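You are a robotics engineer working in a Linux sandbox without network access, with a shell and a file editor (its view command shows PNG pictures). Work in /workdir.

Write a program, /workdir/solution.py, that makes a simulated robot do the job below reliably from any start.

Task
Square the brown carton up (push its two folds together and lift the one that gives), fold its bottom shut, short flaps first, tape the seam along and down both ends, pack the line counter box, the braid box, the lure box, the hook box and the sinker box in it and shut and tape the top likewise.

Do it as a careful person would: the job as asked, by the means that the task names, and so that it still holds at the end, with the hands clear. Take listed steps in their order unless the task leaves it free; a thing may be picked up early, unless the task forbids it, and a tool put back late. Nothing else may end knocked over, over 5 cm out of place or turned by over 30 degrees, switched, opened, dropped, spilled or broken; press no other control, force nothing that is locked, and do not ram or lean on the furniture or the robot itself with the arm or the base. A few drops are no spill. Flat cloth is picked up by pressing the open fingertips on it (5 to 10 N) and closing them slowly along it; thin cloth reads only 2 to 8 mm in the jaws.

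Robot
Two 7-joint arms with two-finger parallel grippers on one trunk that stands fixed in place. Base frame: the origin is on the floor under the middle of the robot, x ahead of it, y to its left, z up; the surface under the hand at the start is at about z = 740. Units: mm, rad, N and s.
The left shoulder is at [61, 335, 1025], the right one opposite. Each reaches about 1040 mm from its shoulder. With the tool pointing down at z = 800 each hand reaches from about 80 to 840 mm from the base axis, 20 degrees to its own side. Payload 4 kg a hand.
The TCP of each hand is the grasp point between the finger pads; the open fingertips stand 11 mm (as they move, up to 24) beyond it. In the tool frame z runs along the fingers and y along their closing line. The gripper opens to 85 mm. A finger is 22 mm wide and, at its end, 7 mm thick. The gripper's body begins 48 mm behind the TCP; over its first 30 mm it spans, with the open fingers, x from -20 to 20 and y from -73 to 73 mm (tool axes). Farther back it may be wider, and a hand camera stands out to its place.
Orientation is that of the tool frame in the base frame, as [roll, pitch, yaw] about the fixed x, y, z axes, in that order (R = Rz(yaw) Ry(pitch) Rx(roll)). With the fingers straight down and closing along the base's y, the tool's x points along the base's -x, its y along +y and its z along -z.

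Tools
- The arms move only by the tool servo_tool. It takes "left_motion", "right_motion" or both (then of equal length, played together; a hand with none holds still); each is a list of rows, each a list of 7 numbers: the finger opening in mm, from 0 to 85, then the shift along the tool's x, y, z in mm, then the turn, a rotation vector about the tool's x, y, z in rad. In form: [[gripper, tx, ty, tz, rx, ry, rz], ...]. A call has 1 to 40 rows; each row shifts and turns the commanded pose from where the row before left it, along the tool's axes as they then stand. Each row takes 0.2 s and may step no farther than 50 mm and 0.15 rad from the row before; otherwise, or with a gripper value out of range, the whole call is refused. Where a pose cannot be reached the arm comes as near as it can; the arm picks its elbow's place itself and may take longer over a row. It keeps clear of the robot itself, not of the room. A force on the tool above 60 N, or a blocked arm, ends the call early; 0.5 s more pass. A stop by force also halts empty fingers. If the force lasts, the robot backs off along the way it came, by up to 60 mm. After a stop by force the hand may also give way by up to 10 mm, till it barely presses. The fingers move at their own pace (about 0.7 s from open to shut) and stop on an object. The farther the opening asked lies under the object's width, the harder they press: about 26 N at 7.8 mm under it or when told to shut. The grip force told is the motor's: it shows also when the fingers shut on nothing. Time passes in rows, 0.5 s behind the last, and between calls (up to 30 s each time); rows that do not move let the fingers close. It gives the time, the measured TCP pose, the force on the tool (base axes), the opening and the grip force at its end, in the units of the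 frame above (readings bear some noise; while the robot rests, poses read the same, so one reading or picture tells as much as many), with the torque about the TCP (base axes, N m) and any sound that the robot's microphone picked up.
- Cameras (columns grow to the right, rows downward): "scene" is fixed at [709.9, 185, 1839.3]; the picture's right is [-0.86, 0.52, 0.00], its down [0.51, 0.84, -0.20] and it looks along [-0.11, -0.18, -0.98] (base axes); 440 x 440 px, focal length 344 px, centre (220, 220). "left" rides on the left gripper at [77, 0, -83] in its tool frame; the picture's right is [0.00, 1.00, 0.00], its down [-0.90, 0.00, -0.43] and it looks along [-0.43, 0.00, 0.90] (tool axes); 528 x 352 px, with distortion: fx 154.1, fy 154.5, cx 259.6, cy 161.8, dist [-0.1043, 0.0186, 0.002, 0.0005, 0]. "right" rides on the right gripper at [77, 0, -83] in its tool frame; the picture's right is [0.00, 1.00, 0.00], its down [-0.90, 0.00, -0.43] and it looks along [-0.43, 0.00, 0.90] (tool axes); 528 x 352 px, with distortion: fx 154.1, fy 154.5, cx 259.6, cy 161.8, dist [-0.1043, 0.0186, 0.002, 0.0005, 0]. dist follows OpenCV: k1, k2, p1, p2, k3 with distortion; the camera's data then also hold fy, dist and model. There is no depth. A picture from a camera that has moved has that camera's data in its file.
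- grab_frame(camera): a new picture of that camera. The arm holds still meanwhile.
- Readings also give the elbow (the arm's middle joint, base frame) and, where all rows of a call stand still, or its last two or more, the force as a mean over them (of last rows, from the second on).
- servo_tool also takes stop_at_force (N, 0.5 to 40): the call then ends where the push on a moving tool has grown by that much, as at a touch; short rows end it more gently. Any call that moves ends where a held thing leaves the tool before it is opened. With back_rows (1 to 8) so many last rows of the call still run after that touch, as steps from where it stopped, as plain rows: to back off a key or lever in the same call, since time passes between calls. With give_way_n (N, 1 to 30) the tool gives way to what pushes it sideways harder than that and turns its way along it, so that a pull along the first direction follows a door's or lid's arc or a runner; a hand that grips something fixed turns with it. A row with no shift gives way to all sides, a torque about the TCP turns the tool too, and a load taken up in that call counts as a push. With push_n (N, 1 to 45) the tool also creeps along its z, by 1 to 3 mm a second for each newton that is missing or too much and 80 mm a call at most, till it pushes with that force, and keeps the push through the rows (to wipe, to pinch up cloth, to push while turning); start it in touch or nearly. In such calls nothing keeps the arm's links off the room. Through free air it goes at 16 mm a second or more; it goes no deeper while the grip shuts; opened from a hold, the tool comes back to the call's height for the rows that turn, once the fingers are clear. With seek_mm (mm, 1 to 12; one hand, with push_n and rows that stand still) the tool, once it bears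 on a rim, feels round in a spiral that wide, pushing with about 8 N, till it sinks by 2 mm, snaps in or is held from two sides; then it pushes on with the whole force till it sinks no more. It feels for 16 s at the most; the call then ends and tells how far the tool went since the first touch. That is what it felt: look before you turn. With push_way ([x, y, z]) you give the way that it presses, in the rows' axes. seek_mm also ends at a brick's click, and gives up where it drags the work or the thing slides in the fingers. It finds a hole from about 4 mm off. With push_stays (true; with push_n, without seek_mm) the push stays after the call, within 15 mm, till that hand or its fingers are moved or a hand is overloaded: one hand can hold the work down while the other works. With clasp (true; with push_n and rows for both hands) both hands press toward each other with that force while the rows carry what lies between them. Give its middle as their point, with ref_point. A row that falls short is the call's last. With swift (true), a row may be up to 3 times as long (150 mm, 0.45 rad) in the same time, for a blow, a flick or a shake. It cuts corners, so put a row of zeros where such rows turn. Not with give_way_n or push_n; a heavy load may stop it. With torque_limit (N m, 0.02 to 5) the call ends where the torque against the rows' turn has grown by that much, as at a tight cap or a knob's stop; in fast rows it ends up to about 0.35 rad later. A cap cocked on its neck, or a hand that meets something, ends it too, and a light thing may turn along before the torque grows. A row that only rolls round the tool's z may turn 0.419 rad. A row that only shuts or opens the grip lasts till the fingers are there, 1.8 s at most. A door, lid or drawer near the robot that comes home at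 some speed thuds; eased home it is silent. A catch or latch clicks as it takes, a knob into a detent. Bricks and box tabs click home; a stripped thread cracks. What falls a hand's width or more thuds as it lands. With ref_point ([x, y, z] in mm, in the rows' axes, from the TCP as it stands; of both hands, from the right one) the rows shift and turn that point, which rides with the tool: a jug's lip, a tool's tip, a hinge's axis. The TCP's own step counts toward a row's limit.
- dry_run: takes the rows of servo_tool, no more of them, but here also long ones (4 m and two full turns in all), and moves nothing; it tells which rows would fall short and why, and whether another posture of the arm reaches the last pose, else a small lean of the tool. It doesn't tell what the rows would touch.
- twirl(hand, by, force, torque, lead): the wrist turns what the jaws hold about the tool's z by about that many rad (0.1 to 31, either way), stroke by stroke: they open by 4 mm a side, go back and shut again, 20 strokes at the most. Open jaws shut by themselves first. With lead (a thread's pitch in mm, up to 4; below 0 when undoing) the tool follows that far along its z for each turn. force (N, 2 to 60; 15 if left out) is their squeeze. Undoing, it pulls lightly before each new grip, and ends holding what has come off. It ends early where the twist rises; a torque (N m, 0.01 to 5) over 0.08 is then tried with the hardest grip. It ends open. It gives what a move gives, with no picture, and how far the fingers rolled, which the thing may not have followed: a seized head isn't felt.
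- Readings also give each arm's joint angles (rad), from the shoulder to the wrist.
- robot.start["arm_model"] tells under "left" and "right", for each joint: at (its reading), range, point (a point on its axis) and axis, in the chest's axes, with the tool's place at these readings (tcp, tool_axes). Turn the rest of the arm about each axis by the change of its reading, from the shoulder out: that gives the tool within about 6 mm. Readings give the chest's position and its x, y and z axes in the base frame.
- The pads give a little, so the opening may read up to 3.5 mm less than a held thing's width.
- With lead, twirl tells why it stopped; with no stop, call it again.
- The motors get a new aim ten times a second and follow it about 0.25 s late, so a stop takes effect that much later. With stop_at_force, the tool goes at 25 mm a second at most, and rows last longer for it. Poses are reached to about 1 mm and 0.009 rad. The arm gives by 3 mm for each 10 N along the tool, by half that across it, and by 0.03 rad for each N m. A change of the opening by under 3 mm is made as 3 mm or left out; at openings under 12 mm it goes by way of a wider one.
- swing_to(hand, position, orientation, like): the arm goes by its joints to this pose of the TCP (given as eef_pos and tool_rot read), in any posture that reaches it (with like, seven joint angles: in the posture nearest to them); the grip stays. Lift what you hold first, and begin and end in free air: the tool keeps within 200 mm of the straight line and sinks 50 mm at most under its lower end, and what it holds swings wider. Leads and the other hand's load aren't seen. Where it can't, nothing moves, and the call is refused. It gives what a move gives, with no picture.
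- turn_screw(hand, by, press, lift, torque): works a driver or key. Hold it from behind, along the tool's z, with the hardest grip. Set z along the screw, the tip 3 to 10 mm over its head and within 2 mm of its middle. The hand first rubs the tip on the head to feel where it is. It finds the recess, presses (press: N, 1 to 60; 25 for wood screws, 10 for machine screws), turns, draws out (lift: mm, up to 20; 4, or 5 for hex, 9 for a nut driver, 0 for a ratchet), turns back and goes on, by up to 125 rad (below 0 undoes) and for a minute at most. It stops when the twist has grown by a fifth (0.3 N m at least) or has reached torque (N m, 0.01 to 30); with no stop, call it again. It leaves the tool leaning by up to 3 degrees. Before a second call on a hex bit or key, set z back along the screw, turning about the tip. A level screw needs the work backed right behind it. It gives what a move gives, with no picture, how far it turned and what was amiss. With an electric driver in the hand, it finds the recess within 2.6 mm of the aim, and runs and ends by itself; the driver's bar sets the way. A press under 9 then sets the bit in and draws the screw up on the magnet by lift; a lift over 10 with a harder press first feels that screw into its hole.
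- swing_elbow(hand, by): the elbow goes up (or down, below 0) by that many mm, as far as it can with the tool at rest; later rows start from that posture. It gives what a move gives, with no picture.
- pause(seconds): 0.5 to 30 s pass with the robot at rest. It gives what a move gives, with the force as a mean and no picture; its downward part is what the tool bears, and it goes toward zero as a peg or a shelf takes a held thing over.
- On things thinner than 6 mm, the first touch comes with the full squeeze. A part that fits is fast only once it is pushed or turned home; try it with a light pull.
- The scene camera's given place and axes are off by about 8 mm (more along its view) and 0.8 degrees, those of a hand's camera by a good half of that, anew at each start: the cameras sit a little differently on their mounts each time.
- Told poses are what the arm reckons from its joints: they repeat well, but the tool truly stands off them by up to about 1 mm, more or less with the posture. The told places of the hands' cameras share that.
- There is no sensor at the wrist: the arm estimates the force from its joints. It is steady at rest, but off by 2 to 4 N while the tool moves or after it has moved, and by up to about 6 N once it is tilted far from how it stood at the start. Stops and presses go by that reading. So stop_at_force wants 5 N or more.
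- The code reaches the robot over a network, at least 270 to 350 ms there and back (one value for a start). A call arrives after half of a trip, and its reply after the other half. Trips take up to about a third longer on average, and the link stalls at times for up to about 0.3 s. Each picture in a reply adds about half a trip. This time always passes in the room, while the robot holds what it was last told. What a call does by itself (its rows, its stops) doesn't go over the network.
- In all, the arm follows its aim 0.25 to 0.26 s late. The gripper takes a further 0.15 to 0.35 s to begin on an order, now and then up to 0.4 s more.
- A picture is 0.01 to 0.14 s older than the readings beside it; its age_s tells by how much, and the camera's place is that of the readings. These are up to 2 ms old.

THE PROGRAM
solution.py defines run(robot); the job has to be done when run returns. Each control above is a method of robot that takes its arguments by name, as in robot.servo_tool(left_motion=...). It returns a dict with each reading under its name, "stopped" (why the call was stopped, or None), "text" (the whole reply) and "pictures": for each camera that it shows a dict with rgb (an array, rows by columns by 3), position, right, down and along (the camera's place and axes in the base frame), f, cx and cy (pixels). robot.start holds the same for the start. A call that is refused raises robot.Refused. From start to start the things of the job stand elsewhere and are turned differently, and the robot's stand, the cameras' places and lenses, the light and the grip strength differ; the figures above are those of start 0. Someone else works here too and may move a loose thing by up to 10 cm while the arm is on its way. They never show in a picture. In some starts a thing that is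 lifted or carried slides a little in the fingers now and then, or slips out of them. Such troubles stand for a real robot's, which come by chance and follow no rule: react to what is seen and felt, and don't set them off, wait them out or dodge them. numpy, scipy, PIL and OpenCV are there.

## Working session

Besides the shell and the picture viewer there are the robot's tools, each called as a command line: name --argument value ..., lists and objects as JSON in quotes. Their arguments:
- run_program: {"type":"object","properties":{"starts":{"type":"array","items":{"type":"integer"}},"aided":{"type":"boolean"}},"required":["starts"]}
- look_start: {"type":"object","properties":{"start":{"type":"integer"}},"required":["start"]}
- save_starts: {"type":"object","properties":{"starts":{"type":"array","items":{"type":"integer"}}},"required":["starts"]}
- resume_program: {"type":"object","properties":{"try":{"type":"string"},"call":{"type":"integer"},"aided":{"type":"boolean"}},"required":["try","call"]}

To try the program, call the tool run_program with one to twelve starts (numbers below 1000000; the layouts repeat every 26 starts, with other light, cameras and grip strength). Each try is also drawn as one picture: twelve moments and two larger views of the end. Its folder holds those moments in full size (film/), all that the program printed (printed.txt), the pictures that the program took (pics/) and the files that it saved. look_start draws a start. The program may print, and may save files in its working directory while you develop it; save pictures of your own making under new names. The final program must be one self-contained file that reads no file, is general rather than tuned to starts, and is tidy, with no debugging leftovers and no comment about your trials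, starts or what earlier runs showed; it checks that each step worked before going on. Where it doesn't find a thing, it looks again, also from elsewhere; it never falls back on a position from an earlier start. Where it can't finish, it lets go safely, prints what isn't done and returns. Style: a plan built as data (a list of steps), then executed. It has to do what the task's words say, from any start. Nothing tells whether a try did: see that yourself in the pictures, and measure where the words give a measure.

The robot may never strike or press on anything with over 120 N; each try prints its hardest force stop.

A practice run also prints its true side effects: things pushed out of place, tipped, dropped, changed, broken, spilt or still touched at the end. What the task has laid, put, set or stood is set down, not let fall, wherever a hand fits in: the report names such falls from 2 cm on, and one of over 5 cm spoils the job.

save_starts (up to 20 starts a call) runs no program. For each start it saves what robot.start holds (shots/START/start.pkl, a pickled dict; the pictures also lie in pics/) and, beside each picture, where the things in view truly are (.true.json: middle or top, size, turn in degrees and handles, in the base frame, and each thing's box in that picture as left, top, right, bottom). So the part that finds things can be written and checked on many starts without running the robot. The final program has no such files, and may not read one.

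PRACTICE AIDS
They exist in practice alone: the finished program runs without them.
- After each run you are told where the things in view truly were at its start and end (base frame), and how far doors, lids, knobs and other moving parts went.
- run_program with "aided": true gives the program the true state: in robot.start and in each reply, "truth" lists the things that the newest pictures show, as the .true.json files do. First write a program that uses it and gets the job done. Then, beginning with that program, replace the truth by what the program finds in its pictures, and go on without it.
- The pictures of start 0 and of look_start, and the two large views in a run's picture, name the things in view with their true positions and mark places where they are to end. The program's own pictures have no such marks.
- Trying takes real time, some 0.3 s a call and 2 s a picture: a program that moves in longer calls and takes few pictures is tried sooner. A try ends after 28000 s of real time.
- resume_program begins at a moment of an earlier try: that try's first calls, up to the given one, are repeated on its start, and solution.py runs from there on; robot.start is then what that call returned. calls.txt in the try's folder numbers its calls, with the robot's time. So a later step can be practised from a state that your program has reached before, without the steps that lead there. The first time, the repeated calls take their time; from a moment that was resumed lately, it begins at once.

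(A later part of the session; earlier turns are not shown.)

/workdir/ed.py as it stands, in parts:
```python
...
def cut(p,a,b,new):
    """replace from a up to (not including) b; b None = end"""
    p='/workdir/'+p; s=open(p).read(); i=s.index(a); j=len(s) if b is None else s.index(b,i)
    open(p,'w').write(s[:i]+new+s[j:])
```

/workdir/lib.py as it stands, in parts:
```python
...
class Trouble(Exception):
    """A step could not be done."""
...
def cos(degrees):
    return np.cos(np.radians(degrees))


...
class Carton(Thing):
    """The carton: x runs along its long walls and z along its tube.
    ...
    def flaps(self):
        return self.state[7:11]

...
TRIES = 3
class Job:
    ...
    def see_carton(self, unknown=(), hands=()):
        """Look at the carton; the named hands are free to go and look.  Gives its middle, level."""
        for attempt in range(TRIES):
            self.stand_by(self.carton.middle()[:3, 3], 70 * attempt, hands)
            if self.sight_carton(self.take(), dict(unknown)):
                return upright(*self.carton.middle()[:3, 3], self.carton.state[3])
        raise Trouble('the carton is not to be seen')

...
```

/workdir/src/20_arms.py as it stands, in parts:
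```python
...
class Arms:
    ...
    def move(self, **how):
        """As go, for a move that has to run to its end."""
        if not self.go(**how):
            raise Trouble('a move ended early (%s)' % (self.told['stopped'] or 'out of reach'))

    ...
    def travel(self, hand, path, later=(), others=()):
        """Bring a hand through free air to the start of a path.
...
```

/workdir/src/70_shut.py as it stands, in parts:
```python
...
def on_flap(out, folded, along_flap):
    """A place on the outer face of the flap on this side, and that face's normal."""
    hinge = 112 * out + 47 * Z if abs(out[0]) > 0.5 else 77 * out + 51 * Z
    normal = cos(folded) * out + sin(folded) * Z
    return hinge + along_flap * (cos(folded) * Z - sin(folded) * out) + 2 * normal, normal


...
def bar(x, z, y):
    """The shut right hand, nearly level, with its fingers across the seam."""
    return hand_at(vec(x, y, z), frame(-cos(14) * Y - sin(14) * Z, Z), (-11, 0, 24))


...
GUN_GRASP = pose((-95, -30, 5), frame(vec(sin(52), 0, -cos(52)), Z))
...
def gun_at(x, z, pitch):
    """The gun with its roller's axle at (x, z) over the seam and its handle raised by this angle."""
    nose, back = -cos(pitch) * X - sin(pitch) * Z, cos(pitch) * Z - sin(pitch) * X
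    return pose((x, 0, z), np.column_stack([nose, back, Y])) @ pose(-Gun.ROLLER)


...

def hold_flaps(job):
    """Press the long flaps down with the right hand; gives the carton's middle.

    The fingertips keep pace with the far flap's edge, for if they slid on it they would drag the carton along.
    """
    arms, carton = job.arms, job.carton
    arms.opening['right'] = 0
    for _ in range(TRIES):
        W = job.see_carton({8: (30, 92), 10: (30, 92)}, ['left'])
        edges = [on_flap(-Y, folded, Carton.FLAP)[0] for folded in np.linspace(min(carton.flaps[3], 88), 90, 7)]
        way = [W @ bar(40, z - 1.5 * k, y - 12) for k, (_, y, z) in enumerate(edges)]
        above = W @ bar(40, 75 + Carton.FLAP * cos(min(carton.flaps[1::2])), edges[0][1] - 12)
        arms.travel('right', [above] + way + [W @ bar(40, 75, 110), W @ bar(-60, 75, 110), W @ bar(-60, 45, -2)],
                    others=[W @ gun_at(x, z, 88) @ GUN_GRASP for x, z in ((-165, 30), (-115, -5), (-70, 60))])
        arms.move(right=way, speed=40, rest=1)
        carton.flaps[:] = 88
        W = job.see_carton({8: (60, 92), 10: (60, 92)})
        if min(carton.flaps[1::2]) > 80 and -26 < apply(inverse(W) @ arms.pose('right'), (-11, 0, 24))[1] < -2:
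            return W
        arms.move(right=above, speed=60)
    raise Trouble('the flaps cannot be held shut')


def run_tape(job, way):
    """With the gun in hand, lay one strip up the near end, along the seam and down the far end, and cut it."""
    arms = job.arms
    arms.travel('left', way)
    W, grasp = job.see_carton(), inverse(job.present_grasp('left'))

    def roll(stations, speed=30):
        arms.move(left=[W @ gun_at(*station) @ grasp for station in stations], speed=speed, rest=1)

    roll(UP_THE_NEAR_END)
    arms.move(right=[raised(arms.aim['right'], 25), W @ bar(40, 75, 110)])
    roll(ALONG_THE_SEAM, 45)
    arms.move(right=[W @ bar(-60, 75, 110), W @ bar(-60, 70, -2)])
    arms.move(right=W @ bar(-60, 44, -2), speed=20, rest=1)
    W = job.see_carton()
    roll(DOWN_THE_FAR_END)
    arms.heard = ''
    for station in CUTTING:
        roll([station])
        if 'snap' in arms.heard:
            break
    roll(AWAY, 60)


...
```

```bash
cd /workdir; cat src/80_pack* src/90_plan*; cat dev/shim.py; cat fake.py; cat all.sh res.py lg.sh mk.sh
```

```text
# ---------------------------------------------------------------- packing

FLOOR = TABLE + 8


def over_the_flaps(M):
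    """The hand's pose raised till what it holds clears the carton's open flaps."""
    return raised(M, ON_BOTTOM + 192 - M[2, 3])


def packing_ways(job, box, x, y, base, tilt):
    """Ways to take a box and set it in the carton, the best first: hand, grasp and the box's pose in the carton.

    The hand is nearly as wide as the carton, so it tilts to bring the box near a long wall.
    """
    W, width = job.carton.middle(), box.size[1]
    inside = job.carton.blocks() + [part for other in job.packed for part in other.blocks()]
    around = job.things(box) + job.room()
    slot = W @ pose((x, y, base - 41 + width / 2 * abs(sin(tilt))), turn(X, tilt)) @ pose((0, 0, box.size[2] / 2))
    narrow, wide = hand_points(width + 7), hand_points(width + 16)
    ways = []
    for lean, facing, off in itertools.product(range(-30, 31, 10), (1, -1), (0, -12 * np.sign(x))):
        grasp = pose((off, 0, max(box.size[2] / 2 + 3, 34 - box.size[2] / 2)), frame(vec(sin(lean), 0, -cos(lean)), facing * X))
        room, shift = max((distances(apply(slot @ grasp, narrow) + k * W[:3, 1], inside).min() - abs(k) / 10, k)
                          for k in range(-8, 9, 2))
        goal = pose(shift * W[:3, 1]) @ slot
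        for turned, hand in itertools.product((0, 180), HANDS):
            taken = box.place() @ upright(0, 0, 0, turned) @ grasp
            free = distances(apply(taken, wide), around).min()
            reach = job.arms.chain[hand].spare_reach(taken, raised(taken, 90), over_the_flaps(goal @ grasp))
            mark = 3 * min(room, 5) + 2 * min(free, 8) + min(reach, 30) / 3 - abs(lean) / 10 - abs(off) / 6
            ways.append((mark - 100 * (min(room + 2, free, reach) < 0), hand, turned, grasp, goal))
    return [way[1:] for way in sorted(ways, key=lambda way: -way[0])]


def best_way(job, box, slot):
    """The best of the packing ways that an arm can follow in one posture."""
    ways = packing_ways(job, box, *slot)
    for hand, turned, grasp, goal in ways[:8]:
        taken = box.place() @ upright(0, 0, 0, turned) @ grasp
        path = [raised(taken, 90), taken, raised(taken, 90), over_the_flaps(goal @ grasp), goal @ grasp]
        if job.arms.chain[hand].postures(path, job.arms.joints(hand)):
            return hand, turned, grasp, goal
    return ways[0]


def take_box(job, box, hand, turned, grasp, later):
    """Take a box off the table; False if it was not where it had been seen or the jaws did not get it."""
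    arms, before, width = job.arms, box.place(), box.size[1]
    taken = before @ upright(0, 0, 0, turned) @ grasp
    job.park(OTHER[hand])
    arms.opening[hand] = width + 16
    arms.travel(hand, [raised(taken, 90), taken, raised(taken, 90)], later)
    if max(apart(job.see(box, [hand]), before)) > 10:
        return False
    taken = box.place() @ upright(0, 0, 0, turned) @ grasp
    arms.move(**{hand: raised(taken, 35)}, speed=100)
    if arms.go(**{hand: taken}, speed=25, rest=1, guard=12):
        arms.grip(**{hand: width - 4})
        if abs(arms.width(hand) - width + 0.5) < 2:
            box.put(arms.pose(hand) @ inverse(grasp))
            job.pick(hand, box)
            arms.move(**{hand: raised(taken, 90)}, speed=100)
            return True
        arms.grip(**{hand: width + 16})
    arms.move(**{hand: raised(taken, 90)})
    return False


def set_box_in(job, box, hand, goal, base):
    """Carry the held box over the carton, lower it into its slot and let go."""
    arms, before = job.arms, job.carton.middle()
    planned = goal @ inverse(job.grasp[hand])
    arms.travel(hand, [over_the_flaps(planned), planned])
    job.see_carton()
    goal = job.carton.middle() @ inverse(before) @ goal
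    slid = apply(inverse(job.grasp[hand]), job.present_grasp(hand)[:3, 3])
    planned = goal @ pose((0, 0, -slid[2])) @ inverse(job.grasp[hand])
    arms.move(**{hand: [over_the_flaps(planned), raised(planned, 55)]}, speed=80)
    arms.go(**{hand: planned}, speed=25, rest=1, guard=12)
    job.let_go(hand, box.size[1] + 7, upright(*apply(goal, slid)[:2], FLOOR + base + box.size[2] / 2, yaw_of(goal)))
    arms.move(**{hand: over_the_flaps(arms.aim[hand])}, speed=100)


def see_inside(job, box, hand):
    """Fit a box in the carton to what a hand's camera sees from above; False if it is not seen there."""
    job.see_carton()
    views, W, first = job.take(hand), job.carton.middle(), box.state.copy()
    others = job.carton.blocks() + [part for other in job.packed if other is not box for part in other.blocks()]
    for span, step, turns in ((21, 3, range(-12, 13, 4)), (102, 6, range(0, 180, 10))):
        search(box, views, span, step, turns, others)
        refine([box], views, others)
        edges, colour = agreement(box, views, others)
        if edges > 0.35 and colour > 0.1 and (np.abs(apply(inverse(W), box.place()[:3, 3])[:2]) < (95, 60)).all():
            return True
        box.state = np.r_[W[:2, 3], first[2:]]
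    box.state = first
    return False


def sweep(job, box, hand):
    """Push a box in the carton against the far wall, to make room for the next row.

    The shut fingers go down beside it and open.  The hand's other side then bears on the carton, which stays put.
    """
    arms, above = job.arms, job.arms.aim[hand]
    for _ in range(TRIES):
        W = job.carton.middle()
        corners = apply(inverse(W), outline(box.blocks(), 2))
        x, side = np.clip(corners[:, 0].mean(), -48, 48), corners[:, 1].max()
        if side < -15 or side > 20:
            return
        held = inverse(W) @ above
        R = frame(held[:3, 2] * (1, 0, 1), held[:3, 0] * (1, 0, 1))
        beside = W @ hand_at(vec(x, max(side + 11, 5), -24), turn(X, max(side + 6, 0) / 2) @ R, (0, 0, 24))
        pushing = W @ hand_at(vec(x, 6, -24), R, (0, 0, 24))
        arms.grip(**{hand: 0})
        arms.move(**{hand: raised(beside, 35)}, speed=80)
        if arms.go(**{hand: [beside, pushing]}, speed=25, guard=12):
            for opening in (14, 28, 42, 0):
                arms.grip(**{hand: opening})
            box.put(pose((-21 - side) * W[:3, 1]) @ box.place())
        arms.move(**{hand: [raised(arms.aim[hand], 35), above]}, speed=100)
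        see_inside(job, box, hand)
        above = job.carton.middle() @ held


def pack(job, name, slot):
    arms, box = job.arms, job.boxes[name]
    for _ in range(2 * TRIES):
        job.see_carton()
        job.see(box, HANDS)
        hand, turned, grasp, goal = best_way(job, box, slot)
        try:
            if not take_box(job, box, hand, turned, grasp, [over_the_flaps(goal @ grasp), goal @ grasp]):
                continue
            set_box_in(job, box, hand, goal, slot[2])
            see_inside(job, box, hand)
        except Lost:
            job.let_go(hand, 85, job.under(hand, TABLE + box.size[2] / 2))
            if job.sight(box, job.take()):
                continue
            box.put(upright(*goal[:2, 3], FLOOR + slot[2] + box.size[2] / 2, yaw_of(goal)))
            arms.opening[hand] = 40
            arms.travel(hand, [over_the_flaps(goal @ grasp)])
            if not see_inside(job, box, hand):
                box.state[2] = TABLE + box.size[2] / 2
                continue
        job.packed.append(box)
        if slot[1] < 0:
            sweep(job, box, hand)
        return
    raise Trouble('the %s cannot be packed' % name)


def clear_hands(job):
    job.arms.grip(left=85, right=85)
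    for hand in HANDS:
        job.park(hand)


# ---------------------------------------------------------------- the plan

# A box's slot: x and y in the carton, the height of what it stands on, and the hand's tilt.
PLAN = [
    ('look round', look_round),
    ('slide the flat carton to a free place', slide_flat),
    ('bring the tape gun within reach', draw_gun_near),
    ('square the carton up', square_up),
    ('stand the carton bottom up', stand_up),
    ('fold the short flaps of the bottom', fold_short_flaps),
    ('fold the long flaps of the bottom', fold_long_flaps),
    ('tape the bottom', tape_seam),
    ('turn the carton over', turn_over),
    ('pack the line counter box', pack, 'line counter box', (-48, -29, 0, -16)),
    ('pack the braid box', pack, 'braid box', (48, -29, 0, -16)),
    ('pack the lure box', pack, 'lure box', (-42, 27, 0, 14)),
    ('pack the hook box', pack, 'hook box', (60, 27, 0, 14)),
    ('pack the sinker box', pack, 'sinker box', (-12, 22, 28, 12)),
    ('fold the short flaps of the top', fold_short_flaps),
    ('fold the long flaps of the top', fold_long_flaps),
    ('tape the top', tape_seam),
    ('push the tape gun back to its place', push_gun_home),
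    ('take the hands away', clear_hands),
]


def give_up(job):
    """Set down what is held and draw the hands back, as far as that can be done."""
    arms = job.arms
    for hand in HANDS:
        try:
            if job.held.get(hand) is job.gun:
                lay_gun_down(job)
            elif hand in job.held:
                arms.go(**{hand: raised(arms.aim[hand], TABLE - arms.aim[hand][2, 3])}, speed=25, guard=8)
                job.let_go(hand, min(arms.width(hand) + 10, 85), job.under(hand, job.held[hand].state[2]))
            arms.go(**{hand: arms.aim[hand] @ pose((0, 0, -100))}, speed=25, guard=15)
            job.park(hand)
        except (Trouble, job.robot.Refused) as trouble:
            print('The %s hand stays where it is: %s.' % (hand, trouble))


def run(robot):
    job = Job(robot)
    for number, (_, step, *details) in enumerate(PLAN):
        try:
            step(job, *details)
        except (Trouble, robot.Refused) as trouble:
            print('Stopped: %s.  Not done: %s.' % (trouble, '; '.join(entry[0] for entry in PLAN[number:])))
            give_up(job)
            return
    print('The carton is packed and taped.')

# ================= dev shim
import pickle, base64, time, traceback
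np.set_printoptions(precision=1, suppress=True, linewidth=200, sign=' ')
FIRST, LAST, STATE, OVERRIDE = 0, 99, None, True
class Dev: log=None; truth={}; calls=0; pics=0; looks=[]; step=-1; states={}; t=0; worst={}
def LOG(*a): print(*a, file=Dev.log, flush=True)
def I(v): return ' '.join('%.0f' % x for x in np.ravel(v))
class Proxy:
    def __init__(s, r):
        s._r=r; s.Refused=r.Refused; s.start=dict(r.start)
        if 'left_eef_pos' not in s.start: s.start=dict(r.pause(seconds=0.5)); Dev.calls+=1
        for k in START0: s.start.setdefault(k, START0[k])
    def __getattr__(s, n):
        f=getattr(s._r, n)
        def g(**k):
            Dev.calls+=1
            try: r=f(**k)
            except s.Refused as e:
                Dev.calls-=1; LOG(Dev.calls, n, 'REFUSED', str(e)[:60], I(k.get('position',[])), I(100*np.array(k.get('like',[])))); raise
            if n=='grab_frame':
                r['pictures'][k['camera']]['number']=Dev.pics; Dev.pics+=1
                Dev.truth.update({t['name'].replace('brown carton ',''): t for t in r.get('truth', [])})
            elif n=='dry_run':
                if 'would fall short: row' in r['text']: LOG(Dev.calls,'dry', re.search(r'would fall short: (.{0,70})', r['text']).group(1))
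            else:
                Dev.t=r['time_s']; hs=[h for h in HANDS if h+'_motion' in k or k.get('hand')==h] or HANDS
                fr=traceback.extract_stack(); who=[x for x in fr if x.name not in ('g','go','move','grip','travel','glide','swing','wait','stand_by','roll','squeeze')][-1]
                x=[l for l in r['text'].split('\n') if 'heard' in l or 'out of reach' in l]
                LOG(Dev.calls, '%.0fs'%r['time_s'], n[:5], who.name, *['%s %s F %s g%.1f'%(h[0].upper(), I(r[h+'_eef_pos']), I(r[h+'_force']), r[h+'_grip_width'])+(' q[%s]'%I(100*np.array(r[h+'_joint angles']))) for h in hs], ('STOP %d '%len(k.get(hs[0]+'_motion',[]))+r['stopped'][:60]) if r['stopped'] else '', *[l[:110] for l in x])
            return r
        return g
def model_points(al):
    a = np.radians(al); w = vec(-np.cos(a), 0, np.sin(a)); o = vec(np.sin(a), 0, np.cos(a)); P = {}
    for nm, c, h in (('front', vec(110, 0, -2), 51), ('back', vec(110, 0, 2) + 150 * w, 51), ('right', 75 * w - 2 * o, 47), ('left', vec(220, 0, 0) + 75 * w + 2 * o, 47)):
        P[nm + ' bottom flap'] = c + h * Y; P[nm + ' top flap'] = c - h * Y
    P['right wall'] = vec(0, 0, 0); P['back wall'] = 150 * w; P['left wall'] = 150 * w + 220 * X
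    return P, w
def true_carton(c):
    t=Dev.truth; al=[t[k]['now'] if k!='back wall' else 180-t[k]['now'] for k in t if k.endswith('wall')]
    al=al[0] if al else getattr(Dev,'al',90); Dev.al=al
    P,w=model_points(al); ks=[k for k in P if k in t]
    if len(ks)<3: return None
    A,B=np.array([P[k] for k in ks]),np.array([t[k]['pivot'] for k in ks])
    u,sv,vt=np.linalg.svd((B-B.mean(0)).T@(A-A.mean(0))); R=u@np.diag([1,1,np.linalg.det(u@vt)])@vt
    if sv[1]<500: return None
    F=pose(B.mean(0)-R@A.mean(0),R); s=c.state.copy()
    if c.lying:
        M=F@pose((35,0,0)); s[[0,1,3,6]]=M[0,3],M[1,3],yaw_of(M),al
        return s, np.degrees(np.arccos(min(1,R[2,2])))
    K=F@pose(P['left wall']/2); x=K[:3,0]*np.sign(K[:3,0]@c.place()[:3,0]); W=upright(*K[:3,3],np.degrees(np.arctan2(x[1],x[0])))
    d=W[:3,:3].T@R@w; d*=np.sign(d[1]); s[:7]=*W[:3,3],yaw_of(W),0,0,np.degrees(np.arctan2(d[1],d[0]))
    for k in ks:
        if k.endswith('flap'):
            p=apply(inverse(W),t[k]['pivot']); side=(0 if p[0]>0 else 2) if abs(p[0])>90 else (1 if p[1]>0 else 3)
            s[(7 if p[2]>0 else 11)+side]=t[k]['now']
    return s, np.degrees(np.arccos(min(1,abs(R[2,1]))))
def snapshot(job): return pickle.dumps({k:(v.__dict__ if isinstance(v,Thing) else {n:b.__dict__ for n,b in v.items()} if k=='boxes' else [b.name for b in v] if k=='packed' else {h:b.name for h,b in v.items()} if k=='held' else v) for k,v in job.__dict__.items() if k not in ('robot','arms')})
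def restore(job, data):
    d=pickle.loads(data); job.carton.__dict__.update(d.pop('carton')); job.gun.__dict__.update(d.pop('gun'))
    for n,b in d.pop('boxes').items(): job.boxes[n].__dict__.update({k:v for k,v in b.items() if k!='paint'})
    all_={t.name:t for t in (job.carton,job.gun,*job.boxes.values())}
    job.packed=[all_[n] for n in d.pop('packed')]; job.held={h:all_[n] for h,n in d.pop('held').items()}; job.__dict__.update(d)
_take,_sc,_sight,_glimpse,_inside=Job.take,Job.sight_carton,Job.sight,Job.glimpse,see_inside
def take(job,*cameras):
    Dev.truth={}; n=Dev.pics; V=_take(job,*cameras); arms=job.arms.body('left')+job.arms.body('right')
    for i,v in enumerate(V): v.meta=(v.camera,n+i,arms)
    Dev.looks.append(dict(kind='take',step=Dev.step,views=[v.meta for v in V],job=snapshot(job),truth=dict(Dev.truth))); Dev.last=V
    return V
def sight_carton(job,views,unknown):
    c=job.carton; rec=Dev.looks[-1]; rec.update(kind='carton',unknown=unknown); t0=time.process_time(); ok=_sc(job,views,unknown); t=true_carton(c)
    msg='  SEE carton #%d %s %.0fs a%.2f  %s | %s'%(len(Dev.looks)-1,'' if ok else 'FAIL',time.process_time()-t0,agreement(c,views)[0],I(c.state[[0,1,3]]),I(c.state[6:11]))
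    if t:
        rec['true']=t[0]; e=c.state-t[0]; e[:2]=e[:2]@turn(Z,c.state[3])[:2,:2]; big=max(np.abs(e[:2]).max()/5,abs(e[3])/2.5,abs(e[6])/5,np.abs(e[7:11]).max()/9)
        msg+=' err %s | %s tilt %.0f %s'%(e[[0,1,3]],I(e[6:11]),t[1],'BAD' if big>1 else '')
        if OVERRIDE and (big>1 or not ok): c.state[:]=t[0]; ok=True; print('bad carton look',len(Dev.looks)-1,'step',Dev.step)
    LOG(msg); return ok
def thing_error(b):
    t=Dev.truth.get(b.name)
    if not t or not isinstance(b,Box): return None
    M=b.place(); return np.r_[(M[:3,3]-t['centre'])@M[:3,:3],(yaw_of(M)-t['yaw']+90)%180-90,t.get('tilt',0)]
def sight(job,thing,views):
    Dev.looks[-1].update(kind='thing',name=thing.name); t0=time.process_time(); ok=_sight(job,thing,views); e=thing_error(thing)
    LOG('  SEE %s #%d %s %.0fs a%s %s'%(thing.name,len(Dev.looks)-1,'' if ok else 'FAIL',time.process_time()-t0,I(100*np.array(agreement(thing,views,job.things(thing,*job.packed)))),thing.state[[0,1,3]]),'' if e is None else 'err %s'%e)
    if OVERRIDE and e is not None and (not ok or np.abs(e[[0,1,3]]).max()>5):
        t=Dev.truth[thing.name]; thing.put(upright(*t['centre'],t['yaw'])); ok=True; print('bad box look',len(Dev.looks)-1)
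    return ok
def glimpse(job,hand):
    r=_glimpse(job,hand); th=job.held[hand]; Dev.looks[-1].update(kind='held',hand=hand); t=Dev.truth.get(th.name)
    LOG('  SEE held #%d'%(len(Dev.looks)-1),th.name,r,I(100*np.array(agreement(th,Dev.last))),t and apply(inverse(job.arms.pose(hand)@job.grasp[hand]),t['centre']))
    return r
def see_inside(job,box,hand):
    r=_inside(job,box,hand); Dev.looks[-1].update(kind='inside',name=box.name); e=thing_error(box)
    LOG('  SEE inside #%d'%(len(Dev.looks)-1),box.name,r,I(100*np.array(agreement(box,Dev.last,job.carton.blocks()))),'at',I(apply(inverse(job.carton.middle()),box.place()[:3,3])),'%.0f'%((box.state[3]-job.carton.state[3]+90)%180-90),'err',e)
    return r
Job.take,Job.sight_carton,Job.sight,Job.glimpse=take,sight_carton,sight,glimpse
def after_step(job):
    if Dev.step==0:
        Dev.truth={k:v for l in Dev.looks for k,v in l['truth'].items()}; t=true_carton(job.carton)
        LOG('  mounts',*[np.round(m,1) for m in job.mounts.values()]); LOG('  gun',job.gun.state[[0,1,3]])
        if t: LOG('  flat err',(job.carton.state-t[0])[[0,1,3]],*[(b.name[:2],None if thing_error(b) is None else thing_error(b)[[0,1,3]]) for b in job.boxes.values()])
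def extra(job): pass
def run(robot):
    Dev.log=open('log.txt','w'); job=Job(Proxy(robot)); Dev.job=job
    if STATE:
        st=pickle.loads(base64.b64decode(STATE)); restore(job,st['job']); job.arms.opening=st['opening']; job.arms.aim=st['aim']; job.arms.load=st['load']; job.first_glimpse=getattr(job,'first_glimpse',{}); Dev.calls+=st['calls']
        job.arms.chain={h:Chain(st['model'],h) for h in HANDS}; model=st['model']
    else: model={k:job.robot.start[k] for k in START0}
    try:
        for Dev.step,(name,step,*details) in list(enumerate(PLAN))[FIRST:LAST+1]:
            LOG('==== %d %s'%(Dev.step,name)); step(job,*details); after_step(job)
            Dev.states[Dev.step+1]=dict(job=snapshot(job),opening=dict(job.arms.opening),aim=dict(job.arms.aim),load=dict(job.arms.load),calls=Dev.calls,model=model)
        extra(job); print('done',Dev.step)
    except Exception as e:
        print('FAILED step',Dev.step,repr(e)[:200]); LOG(traceback.format_exc())
    pickle.dump(dict(looks=Dev.looks,states=Dev.states),open('dev.pkl','wb'))
import sys,time,pickle,traceback
import lib, tools
from lib import *
np.set_printoptions(precision=0,suppress=True,linewidth=200)
L=pickle.load(open('layouts.pkl','rb'))
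class Refused(Exception): pass
class Fake:
    Refused=Refused
    def __init__(s,n):
        s.start=tools.start(n); s.ch={h:Chain(s.start,h) for h in HANDS}; s.q={h:np.array(s.start[h+'_joint angles']) for h in HANDS}; s.g=dict.fromkeys(HANDS,85.); s.notes={}; s.n=0; s.sw=0
        s.M={h:s.ch[h].forward(s.q[h])[0] for h in HANDS}; s.job=None
    def reply(s,text=''):
        r=dict(stopped=None,text=text)
        for h in HANDS:
            M=s.M[h]; g=s.g[h]
            if g==0 and h=='left' and (s.job.held.get(h) is s.job.gun or (M[2,3]<790 and np.linalg.norm(M[:3,3]-s.job.gun.place()[:3,3])<200 and M[2,2]>-0.8)): g=22.4
            if g==0 and h=='left' and s.step==4: g=3.6
            if g in (48,34,40) : g+=3.2
            r.update({h+'_eef_pos':M[:3,3].copy(),h+'_tool_rot':Rotation.from_matrix(M[:3,:3]).as_euler('xyz'),h+'_joint angles':s.q[h],h+'_force':[0,0,0],h+'_grip_width':g})
        return r
    def low(s,key,v):
        who=[x for x in traceback.extract_stack() if x.filename.endswith('lib.py') and x.name not in ('go','move','grip','travel','glide','swing','wait','roll','squeeze')][-1]
        k=(s.step,who.name,key); s.notes[k]=min(v,s.notes.get(k,999))
    def check(s,h):
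        j=s.job
        if j.gun_home is None: return
        M,P,_=s.ch[h].forward(s.q[h]); hp=apply(s.M[h],hand_points(s.g[h])); arm=np.vstack([np.linspace(P[2],P[3],4),np.linspace(P[3],P[5],7)])
        busy=[t for t in j.boxes.values() if np.linalg.norm(t.place()[:3,3]-M[:3,3])<60 and s.step>8]+([j.gun] if np.linalg.norm(j.gun.place()[:3,3]-M[:3,3])<230 and M[2,2]>-0.8 else [])
        B=j.things(j.carton,*busy,*j.packed)+j.obstacles()[2:3]
        v=distances(hp,B).min()
        if v<2: s.low(h[0]+' hand-thing',v)
        if hp[:,2].min()<741: s.low(h[0]+' table',hp[:,2].min()-740)
        v=min(distances(arm,j.obstacles()).min()-48,distances(hp[-80:],j.things() if not j.carton.lying and not 8<=s.step<=8 else B).min()+5)
        if v<2: s.low(h[0]+' arm-thing',v)
        o=HANDS[1-HANDS.index(h)]; Po=s.ch[o].forward(s.q[o])[1]; Mo=s.M[o]
        OB=[rod(Po[1],Po[3],48),rod(Po[3],Po[5],42),block(Mo,(-38,38),(-38,38),(-345,-80)),block(Mo,(-56,99),(-22,22),(-116,-80)),block(Mo,(-18,18),(-65,65),(-85,-20))]
        pts=np.vstack([hp,apply(s.M[h],outline(j.arms.load[h],4))])
        v=min(distances(pts,OB).min(),distances(arm,OB).min()-45)
        if v<6: s.low('arm-arm',v)
        if v<-3 and len(sys.argv)<3: print('   arm-arm',h,M[:3,3],100*s.q[h],100*s.q[o],distances(pts,OB).min(),distances(arm,OB).argmin(),[distances(arm,[b]).min().round() for b in OB])
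    def play(s,k,real):
        s.n+=1; q=dict(s.q); M=dict(s.M); n=len(next(v for a,v in k.items() if a.endswith('_motion')))
        for i in range(n):
            for h in HANDS:
                if h+'_motion' in k:
                    r=k[h+'_motion'][i]; N=M[h]@pose(r[1:4],from_rotvec(r[4:]))
                    if real: assert np.linalg.norm(r[1:4])<=50.01 and np.linalg.norm(r[4:])<=0.1501
                    t=s.ch[h].follow([M[h],N],q[h])
                    if t is None:
                        if real: s.low(h[0]+' REACH',s.ch[h].spare_reach(N))
                        return 'would fall short: row out of reach'
                    q[h],M[h]=t[-1],N
                    if real:
                        s.q[h],s.M[h],s.g[h]=q[h],N,r[0]
                        if i%3==0 or i==n-1: s.check(h)
        return 'heard: snap'
    def servo_tool(s,**k): return s.reply(s.play(k,True))
    def dry_run(s,**k): return dict(text=s.play(k,False))
    def pause(s,seconds): return s.reply()
    def swing_to(s,hand,position,orientation,like):
        ch=s.ch[hand]; P=np.array([ch.forward(q)[0][:3,3] for q in np.linspace(s.q[hand],like,15)]); a,b=P[0],P[-1]; t=np.clip((P-a)@(b-a)/((b-a)@(b-a)+1e-6),0,1)
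        if np.linalg.norm(P-a-t[:,None]*(b-a),axis=1).max()>200 or P[:,2].min()<min(a[2],b[2])-50: raise Refused('x')
        s.sw+=1; s.q[hand]=np.array(like); s.M[hand]=pose(position,Rotation.from_euler('xyz',orientation).as_matrix()); return s.reply()
def sight_carton(job,views,unknown):
    return True
Job.take=lambda job,*c:[0,0]; Job.sight_carton=sight_carton; Job.sight=lambda *a:True
Job.glimpse=lambda *a: None; lib.see_inside=lambda *a: True
lib.tape_shows=lambda *a:1
_travel=Arms.travel
def travel(a,hand,path,later=(),**k):
    try: _travel(a,hand,path,later,**k)
    except Trouble:
        if len(sys.argv)<6:
            import rv; np.set_printoptions(precision=0); ch=a.chain[hand]; P=ch.postures(path,a.joints(hand),a.body(OTHER[hand])); print('  spare',[round(ch.spare_reach(M)) for M in path],'postures',len(P),'carton',job.carton.state[[0,1,3]],'gun',job.gun.state[[0,1,3]],job.gun_home[:2,3])
            for _,q in P[:2]: print('  ',100*q,end=' '); rv.rooms(job,hand,[q])
            if hasattr(f,'pre'): print('  before',f.pre)
        raise
    f.pre=(100*a.joints(hand),a.aim[hand][:3,3]); t=a.chain[hand].follow(path,a.joints(hand)); ch=a.chain[hand]
    r=-1 if t is None else np.minimum(t-ch.low,ch.high-t).min(0)
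    if np.min(r)<0.05: f.low('limit q%d'%(np.argmin(r)+1),100*np.min(r))
Arms.travel=travel
for n in map(int,sys.argv[1:]):
    t0=time.time(); f=Fake(n); job=f.job=Job(f); l=L[n]; f.step=0; info=[]; tight=[]
    job.stand_by(vec(600,60,780))
    job.carton.put(upright(*l['o'],744,l['yaw'])@pose((185,0,0))); job.gun.put(upright(*l['hub'][:2],769,l['hub'][2])); job.gun_home=job.gun.place()
    for k,b in job.boxes.items():
        c,y,_=l['boxes'].get(k,((300,0),0,0)); b.put(upright(*c,b.state[2],y))
    job.edge=upright(*l['edge'][0],740,l['edge'][1]); job.leaflet=upright(*l['leaf'][0],740,l['leaf'][1]+180)
    job.leaflet=job.leaflet@pose((apply(inverse(job.leaflet),job.gun.place()[:3,3])[0]+130,0,0))
    try:
        for f.step,(name,step,*d) in list(enumerate(PLAN))[1:]:
            c0=job.carton.state[[0,1,3]].copy(); g0=job.gun.state[[0,1,3]].copy(); step(job,*d)
            if f.step==1: info.append('slide %s r%.0f'%(job.carton.state[[0,1,3]]-c0,room_to_square(job,flat_frame(job.carton),outline(job.things(job.carton),9))))
            if f.step==2: info.append('gun %s'%((job.gun.state[[0,1,3]]-g0+180)%360-180))
            if f.step in (4,8): info.append('%s'%job.carton.state[[0,1,3]]); tight.append('%s'%job.carton.state[[0,1,3]]+' '.join('%d:%.0f'%(k,v) for k,v in enumerate(job.dbg) if v<0))
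    except Trouble as e: info.append('TROUBLE %d %s in %s'%(f.step,e,[x.name+':%d'%x.lineno for x in traceback.extract_tb(e.__traceback__)][1:-1]))
    print(n,*tight,*(info if len(sys.argv)<5 else [x for x in info if 'TROUBLE' in x]),'sw',f.sw,'%.0fs'%(time.time()-t0),*['%d %s %s %.0f;'%(*k,v) for k,v in f.notes.items()],flush=True)
export OMP_NUM_THREADS=1; cat src/*.py > lib.py
(python fake.py 0 1 2 3 4 5 6 7 8 9 10 11 12 > /tmp/a.txt &  python fake.py 13 14 15 16 17 18 19 20 21 22 23 24 25 > /tmp/b.txt; wait); cat /tmp/a.txt /tmp/b.txt | cut -c1-220
# res.py run_folder first [last] [exp]: builds a resume program, prints the call to resume from
import sys,pickle,base64,subprocess
st=pickle.load(open(f'runs/{sys.argv[1]}/dev.pkl','rb'))['states'][int(sys.argv[2])]
open('/tmp/res.py','w').write(f"FIRST,LAST={sys.argv[2]},{sys.argv[3] if len(sys.argv)>3 else 99}\nSTATE={base64.b64encode(pickle.dumps(st))!r}\n")
subprocess.run(['./mk.sh','dev','/tmp/res.py']+sys.argv[4:]); print('resume at call',st['calls'])
# lg.sh run from_step [to_step]: the log without the noise
awk -v a=$2 -v b=${3:-99} '/^====/{s=$2} s>=a&&s<=b' runs/$1/log.txt | grep -v ' swing \| servo see_carton\| servo park\| servo look_round\|^  File\|^    ' | sed 's/ servo / /; s/ g0.0 / /g; s/; the commanded.*//; s/fold_short_flaps\|fold_long_flaps/fold/' | ( [ -n "$Q" ] && cat || sed 's/ q\[[^]]*\]//g' ) | cut -c1-${W:-170}
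#!/bin/bash
# mk.sh: final; mk.sh dev [exp.py]: with the shim
cd /workdir
if [ "$1" = dev ]; then shift
{ cat src/*.py; python3 - <<'P'
import pickle
d=pickle.load(open('/workdir/shots/0/start.pkl','rb'))
print('\nSTART0 =',{k:d[k] for k in ('arm_model','chest position','chest axes')})
P
cat dev/shim.py "$@"; } > solution.py
else cat src/*.py > solution.py; fi
cat src/*.py > lib.py
python3 -m py_compile solution.py
```

```bash
cd /workdir; python res.py 039_start1 7
```

```text
resume at call 144
```

resume_program --try "039_start1" --call 144 --aided true

```text
start 1: the program ran to its end; ended at 440 s after 38 calls; force stops 0; side effects: none; picture: runs/041_start1/film.png
truly, at the start (base frame, mm): line counter box middle [602.0, -210.0, 760.0], turned -167.0 degrees; brown carton inside top [676.0, 161.0, 818.0], turned -149.0 degrees; braid box middle [501.0, -163.0, 758.0], turned 88.0 degrees; lure box middle [448.0, -89.0, 754.0], turned -140.0 degrees; hook box middle [378.0, -70.0, 752.0], turned -138.0 degrees; sinker box middle [344.0, 2.0, 754.0], turned -31.0 degrees; brown carton back bottom flap middle [525.0, 121.0, 751.0], turned to 0.0 degrees (shut 90.0, open 0.0); brown carton front bottom flap middle [653.0, 199.0, 742.0], turned to 0.0 degrees (shut 90.0, open 0.0); brown carton back wall middle [571.0, 45.0, 751.0], turned to 178.0 degrees (shut 90.0, open 0.0); brown carton left bottom flap middle [685.0, 214.0, 748.0], turned to 0.0 degrees (shut 90.0, open 0.0); brown carton left wall middle [729.0, 141.0, 748.0], turned to 2.0 degrees (shut 90.0, open 0.0); brown carton back top flap middle [617.0, -31.0, 751.0], turned to 0.0 degrees (shut 90.0, open 0.0); brown carton front top flap middle [745.0, 47.0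, 742.0], turned to 0.0 degrees (shut 90.0, open 0.0); brown carton left top flap middle [773.0, 68.0, 748.0], turned to 0.0 degrees (shut 90.0, open 0.0)
truly, at the end (base frame, mm): line counter box middle [602.0, -210.0, 760.0], turned -167.0 degrees; brown carton inside top [595.0, 67.0, 911.0], turned -81.0 degrees; braid box middle [501.0, -163.0, 758.0], turned 88.0 degrees; lure box middle [448.0, -89.0, 754.0], turned -140.0 degrees; hook box middle [378.0, -70.0, 752.0], turned -138.0 degrees; sinker box middle [344.0, 2.0, 754.0], turned -31.0 degrees; brown carton back bottom flap middle [642.0, 68.0, 940.0], turned to 53.2 degrees (shut 90.0, open 0.0); brown carton left bottom flap middle [582.0, 136.0, 914.0], turned to 88.8 degrees (shut 90.0, open 0.0); brown carton front bottom flap middle [549.0, 59.0, 940.0], turned to 53.2 degrees (shut 90.0, open 0.0); brown carton right bottom flap middle [609.0, -9.0, 914.0], turned to 88.8 degrees (shut 90.0, open 0.0); brown carton back wall middle [672.0, 73.0, 866.0], turned to 92.6 degrees (shut 90.0, open 0.0); brown carton left wall middle [577.0, 174.0, 866.0], turned to 87.4 degrees (shut 90.0, open 0.0); brown carton right wall middle [614.0, -47.0, 866.0], turned to 87.4 degrees (shut 90.0, open 0.0); brown carton left top flap middle [577.0, 174.0, 782.0], turned to 0.0 degrees (shut 90.0, open 0.0); brown carton back top flap middle [672.0, 73.0, 778.0], turned to -0.3 degrees (shut 90.0, open 0.0)
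truly, parts that move: brown carton back bottom flap turns from 90 (shut) to 0 (open) degrees: 0 at the start, 0 to 90.3 on the way, 53.2 at the end; brown carton front bottom flap turns from 90 (shut) to 0 (open) degrees: 0 at the start, 0 to 84.9 on the way, 53.2 at the end; brown carton back wall turns from 90 (shut) to 0 (open) degrees: 178 at the start, 92.5 to 178 on the way, 92.6 at the end; brown carton left bottom flap turns from 90 (shut) to 0 (open) degrees: 0 at the start, 0 to 90 on the way, 88.8 at the end; brown carton left wall turns from 90 (shut) to 0 (open) degrees: 2 at the start, 2 to 87.5 on the way, 87.4 at the end; brown carton back top flap turns from 90 (shut) to 0 (open) degrees: 0 at the start, -0.3 to 1 on the way, -0.3 at the end; brown carton front top flap turns from 90 (shut) to 0 (open) degrees: 0 at the start, 0 to 1.5 on the way, 1.5 at the end; brown carton left top flap turns from 90 (shut) to 0 (open) degrees: 0 at the start, 0 to 0 on the way, 0 at the end
FAILED step 7 Trouble('the flaps cannot be held shut')
```

```bash
cd /workdir; bash lg.sh 041_start1 7
```

```text
==== 7 tape the bottom
  SEE carton #0  2s a0.64  633 69 99 | 88 88 53 87 51 err [-0.7  0.4 -0.3] | 0 -0 -0 -2 -2 tilt 0 
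154 403s hold_flaps R 621 107 934 F 4 -2 10 
  SEE carton #1  1s a0.57  621 66 99 | 88 88 88 85 92 err [-1.1 -0.2  0.2] | 1 -2 3 -5 1 tilt 0 
158 408s hold_flaps R 637 110 1005 F 0 1 3 
  SEE carton #2  2s a0.57  621 66 100 | 87 88 50 83 52 err [-1.2 -0.4  0.6] | -0 -1 -3 -5 -2 tilt 0 
165 415s hold_flaps R 623 107 1006 F 1 -1 2 
166 419s hold_flaps R 609 104 934 F 3 -0 12 
  SEE carton #3  2s a0.57  608 65 100 | 87 88 86 83 92 err [-0.4 -0.6  0.7] | -0 -2 1 -7 1 tilt 0 
170 424s hold_flaps R 624 107 1007 F 1 0 2 
  SEE carton #4  2s a0.61  608 65 100 | 87 88 51 82 51 err [-0.5 -0.5  0.9] | -1 -1 -3 -7 -2 tilt 0 
177 431s hold_flaps R 611 106 1006 F 1 -0 3 
178 435s hold_flaps R 596 103 934 F 3 -1 11 
  SEE carton #5  2s a0.55  595 63 100 | 87 89 85 83 91 err [-0.1  0.1  0.9] | -1 -1 -0 -7 1 tilt 0 
182 440s hold_flaps R 612 106 1006 F 1 -0 2 
Traceback (most recent call last):
<run_path>.Trouble: the flaps cannot be held shut
```

```bash
cd /workdir; cat > /tmp/e.py <<'P'
from ed import *
cut('src/70_shut.py','def hold_flaps(job):','def run_tape(job, way):','''def hold_flaps(job):
    """Press the long flaps down with the right hand, its fingertips just past the far flap's edge."""
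    arms, carton = job.arms, job.carton
    arms.opening['right'] = 0
    for _ in range(TRIES):
        W = job.see_carton({8: (30, 92), 10: (30, 92)}, ['left'])
        y = max(on_flap(-Y, carton.flaps[3], Carton.FLAP)[0][1] - 6, -27)
        above, pressing = W @ bar(40, 75 + Carton.FLAP * cos(min(carton.flaps[1::2])), y), W @ bar(40, 44, y)
        arms.travel('right', [above, pressing, W @ bar(40, 75, 110), W @ bar(-60, 75, 110), W @ bar(-60, 45, -2)],
                    others=[W @ gun_at(x, z, 88) @ GUN_GRASP for x, z in ((-165, 30), (-115, -5), (-70, 60))])
        arms.move(right=pressing, speed=40, rest=1)
        carton.flaps[:] = 88
        W = job.see_carton({8: (60, 92), 10: (60, 92)})
        if min(carton.flaps[1::2]) > 80:
            return W
        arms.move(right=above, speed=60)
    raise Trouble('the flaps cannot be held shut')


''')
P
cat ed.py; PYTHONPATH=. python /tmp/e.py; grep -n "def run_tape" src/70_shut.py; python res.py 039_start1 7
```

```text
def sub(p,*pairs):
    if isinstance(pairs[0],str): pairs=[pairs]
    p='/workdir/'+p; s=open(p).read()
    for a,b in pairs:
        assert a in s,a
        s=s.replace(a,b)
    open(p,'w').write(s)
def cut(p,a,b,new):
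    """replace from a up to (not including) b; b None = end"""
    p='/workdir/'+p; s=open(p).read(); i=s.index(a); j=len(s) if b is None else s.index(b,i)
    open(p,'w').write(s[:i]+new+s[j:])
300:def run_tape(job, way):
resume at call 144
```

resume_program --try "039_start1" --call 144 --aided true

```text
start 1: the program ran to its end; ended at 1170 s after 400 calls; force stops 0; side effects: none; picture: runs/042_start1/film.png
truly, at the start (base frame, mm): line counter box middle [602.0, -210.0, 760.0], turned -167.0 degrees; brown carton inside top [676.0, 161.0, 818.0], turned -149.0 degrees; braid box middle [501.0, -163.0, 758.0], turned 88.0 degrees; lure box middle [448.0, -89.0, 754.0], turned -140.0 degrees; hook box middle [378.0, -70.0, 752.0], turned -138.0 degrees; sinker box middle [344.0, 2.0, 754.0], turned -31.0 degrees; brown carton back bottom flap middle [525.0, 121.0, 751.0], turned to 0.0 degrees (shut 90.0, open 0.0); brown carton front bottom flap middle [653.0, 199.0, 742.0], turned to 0.0 degrees (shut 90.0, open 0.0); brown carton back wall middle [571.0, 45.0, 751.0], turned to 178.0 degrees (shut 90.0, open 0.0); brown carton left bottom flap middle [685.0, 214.0, 748.0], turned to 0.0 degrees (shut 90.0, open 0.0); brown carton left wall middle [729.0, 141.0, 748.0], turned to 2.0 degrees (shut 90.0, open 0.0); brown carton back top flap middle [617.0, -31.0, 751.0], turned to 0.0 degrees (shut 90.0, open 0.0); brown carton front top flap middle [745.0, 47.0, 742.0], turned to 0.0 degrees (shut 90.0, open 0.0); brown carton left top flap middle [773.0, 68.0, 748.0], turned to 0.0 degrees (shut 90.0, open 0.0)
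truly, at the end (base frame, mm): brown carton middle [702.0, 106.0, 792.0], turned -83.0 degrees
truly, parts that move: brown carton back bottom flap turns from 90 (shut) to 0 (open) degrees: 0 at the start, 0 to 90.3 on the way, 90 at the end; brown carton front bottom flap turns from 90 (shut) to 0 (open) degrees: 0 at the start, 0 to 90.3 on the way, 90 at the end; brown carton back wall turns from 90 (shut) to 0 (open) degrees: 178 at the start, 92.5 to 178 on the way, 92.5 at the end; brown carton left bottom flap turns from 90 (shut) to 0 (open) degrees: 0 at the start, 0 to 90 on the way, 89.7 at the end; brown carton left wall turns from 90 (shut) to 0 (open) degrees: 2 at the start, 2 to 87.5 on the way, 87.5 at the end; brown carton back top flap turns from 90 (shut) to 0 (open) degrees: 0 at the start, -2.1 to 90.3 on the way, 90.2 at the end; brown carton front top flap turns from 90 (shut) to 0 (open) degrees: 0 at the start, 0 to 90.3 on the way, 90.3 at the end; brown carton left top flap turns from 90 (shut) to 0 (open) degrees: 0 at the start, 0 to 133.2 on the way, 90 at the end
bad carton look 9 step 7
bad carton look 71 step 16
done 18
```

View /workdir/runs/042_start1/film.png

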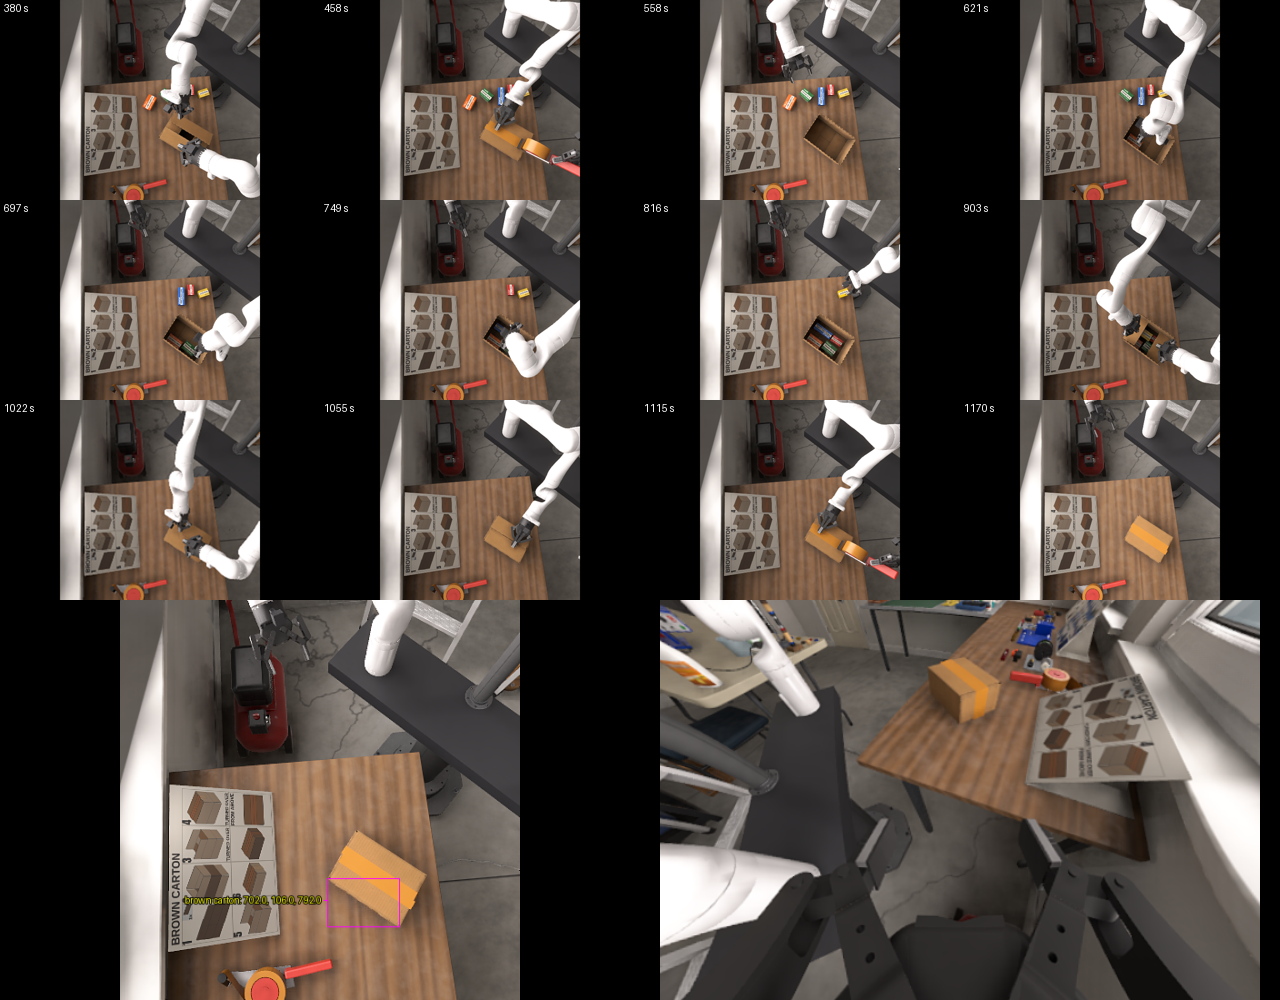

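```bash
cd /workdir; W=150 bash lg.sh 042_start1 7 8
```

```text
==== 7 tape the bottom
  SEE carton #0  2s a0.64  633 69 99 | 88 88 53 87 51 err [-0.7  0.4 -0.3] | 0 -0 -0 -2 -2 tilt 0 
154 402s hold_flaps R 633 109 935 F 3 -1 12 
  SEE carton #1  2s a0.58  630 68 99 | 88 87 87 84 91 err [-0.9  0.1  0.1] | 1 -3 3 -6 1 tilt 0 
159 412s take_gun L 882 147 841 F 3 0 0 g60.8 
  SEE tape gun #2  0s a63 46 [ 1045.3    60.7   322.7] 
162 414s take_gun L 917 121 807 F 2 -0 1 g60.8 
163 417s take_gun L 951 95 773 F 2 -0 0 g60.8 
164 419s take_gun L 952 95 774 F 1 1 1 g22.4 
  SEE held #3 tape gun [-1.2 -4.   2.5 -2.  -0.2 -0.5] 76 28 None
166 425s take_gun L 872 156 924 F 3 -0 -4 g22.4 
168 432s run_tape L 656 -118 1096 F 0 1 -4 g22.4 
  SEE carton #4  1s a0.58  630 70 99 | 87 88 85 85 91 err [ 0.8 -0.1 -0.1] | -0 -2 0 -5 1 tilt 0 
  SEE held #5 tape gun [ 2.3 -2.1  2.5 -1.5 -0.2 -1.4] 63 45 None
173 443s run_tape L 637 -23 1132 F 1 -2 2 g22.4  heard: rip, rip, rip
174 445s run_tape R 494 89 958 F 2 -1 1 
175 453s run_tape L 589 282 1080 F 3 -0 3 g22.4  heard: rip, rip, rip, rip, rip
176 455s run_tape R 622 7 953 F 1 0 1 
177 458s run_tape R 622 7 934 F -0 -2 12 
  SEE carton #6  1s a0.43  631 71 100 | 86 86 86 86 91 err [-0.8 -0.5  0.7] | -1 -4 -5 -4 1 tilt 0 
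181 466s run_tape L 578 344 992 F 2 6 -2 g22.4  heard: rip, rip, rip
182 468s run_tape L 581 320 1019 F 3 5 -4 g22.4 
183 470s run_tape L 584 301 1034 F 1 5 -3 g22.4  heard: snap
184 473s run_tape L 580 324 1091 F 2 0 -4 g22.4 
186 479s lay_gun_down L 871 154 923 F 3 -1 -4 g22.4 
  SEE held #7 tape gun [-0.3 -4.5  3.1 -2.3  0.4 -0.9] 74 28 None
188 485s lay_gun_down L 947 96 779 F 2 -0 -3 g22.4 
189 486s lay_gun_down L 950 94 774 F 2 0 -4 g22.4 
190 489s let_go L 950 94 773 F 2 -0 1 g60.0 
191 492s lay_gun_down L 882 146 841 F 3 1 -1 g60.0 
  SEE tape gun #8  0s a61 39 [1042.5   59.2  -38.4] 
194 495s tape_seam R 510 48 1013 F 2 1 1 
196 499s taped L 555 346 946 F 5 -1 1 g60.0 
198 504s taped R 652 -216 941 F 2 -2 2 
  SEE carton #9  0s a0.46  629 69 100 | 87 79 88 85 88 err [-0.9  0.   0.1] | -1 -11 -3 -5 -2 tilt 0 BAD
==== 8 turn the carton over
  SEE carton #11  0s a0.51  629 70 100 | 88 91 87 88 87 err [-0.2 -0.2 -0.2] | 0 1 -3 -2 -4 tilt 0 
213 532s turn_over L 605 204 872 F 4 1 2 g85.1 R 652 -65 871 F 2 -2 3 g84.7 
214 534s turn_over L 607 196 872 F 0 6 2 g85.1 R 653 -57 872 F 5 -6 2 g85.1 
215 536s turn_over L 607 196 911 F 1 5 -0 g85.1 R 652 -57 912 F 4 -6 2 g85.1 
216 545s turn_over L 621 219 943 F 4 4 0 g85.1 R 641 -38 942 F 1 -7 3 g85.1 
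217 547s turn_over L 621 219 819 F 5 4 1 g85.1 R 641 -38 819 F 2 -7 3 g85.1 
218 549s turn_over L 621 218 801 F 3 4 4 g85.5 R 642 -38 801 F 3 -8 5 g85.1 
219 551s turn_over L 614 269 870 F 3 -1 0 g85.1 R 645 -89 869 F 4 -2 0 g84.7 
  SEE carton #12  0s a0.55  629 90 94 | 92 2 1 1 1 err [-0.   0.6  0.2] | -1 2 -0 1 -0 tilt 0 
```

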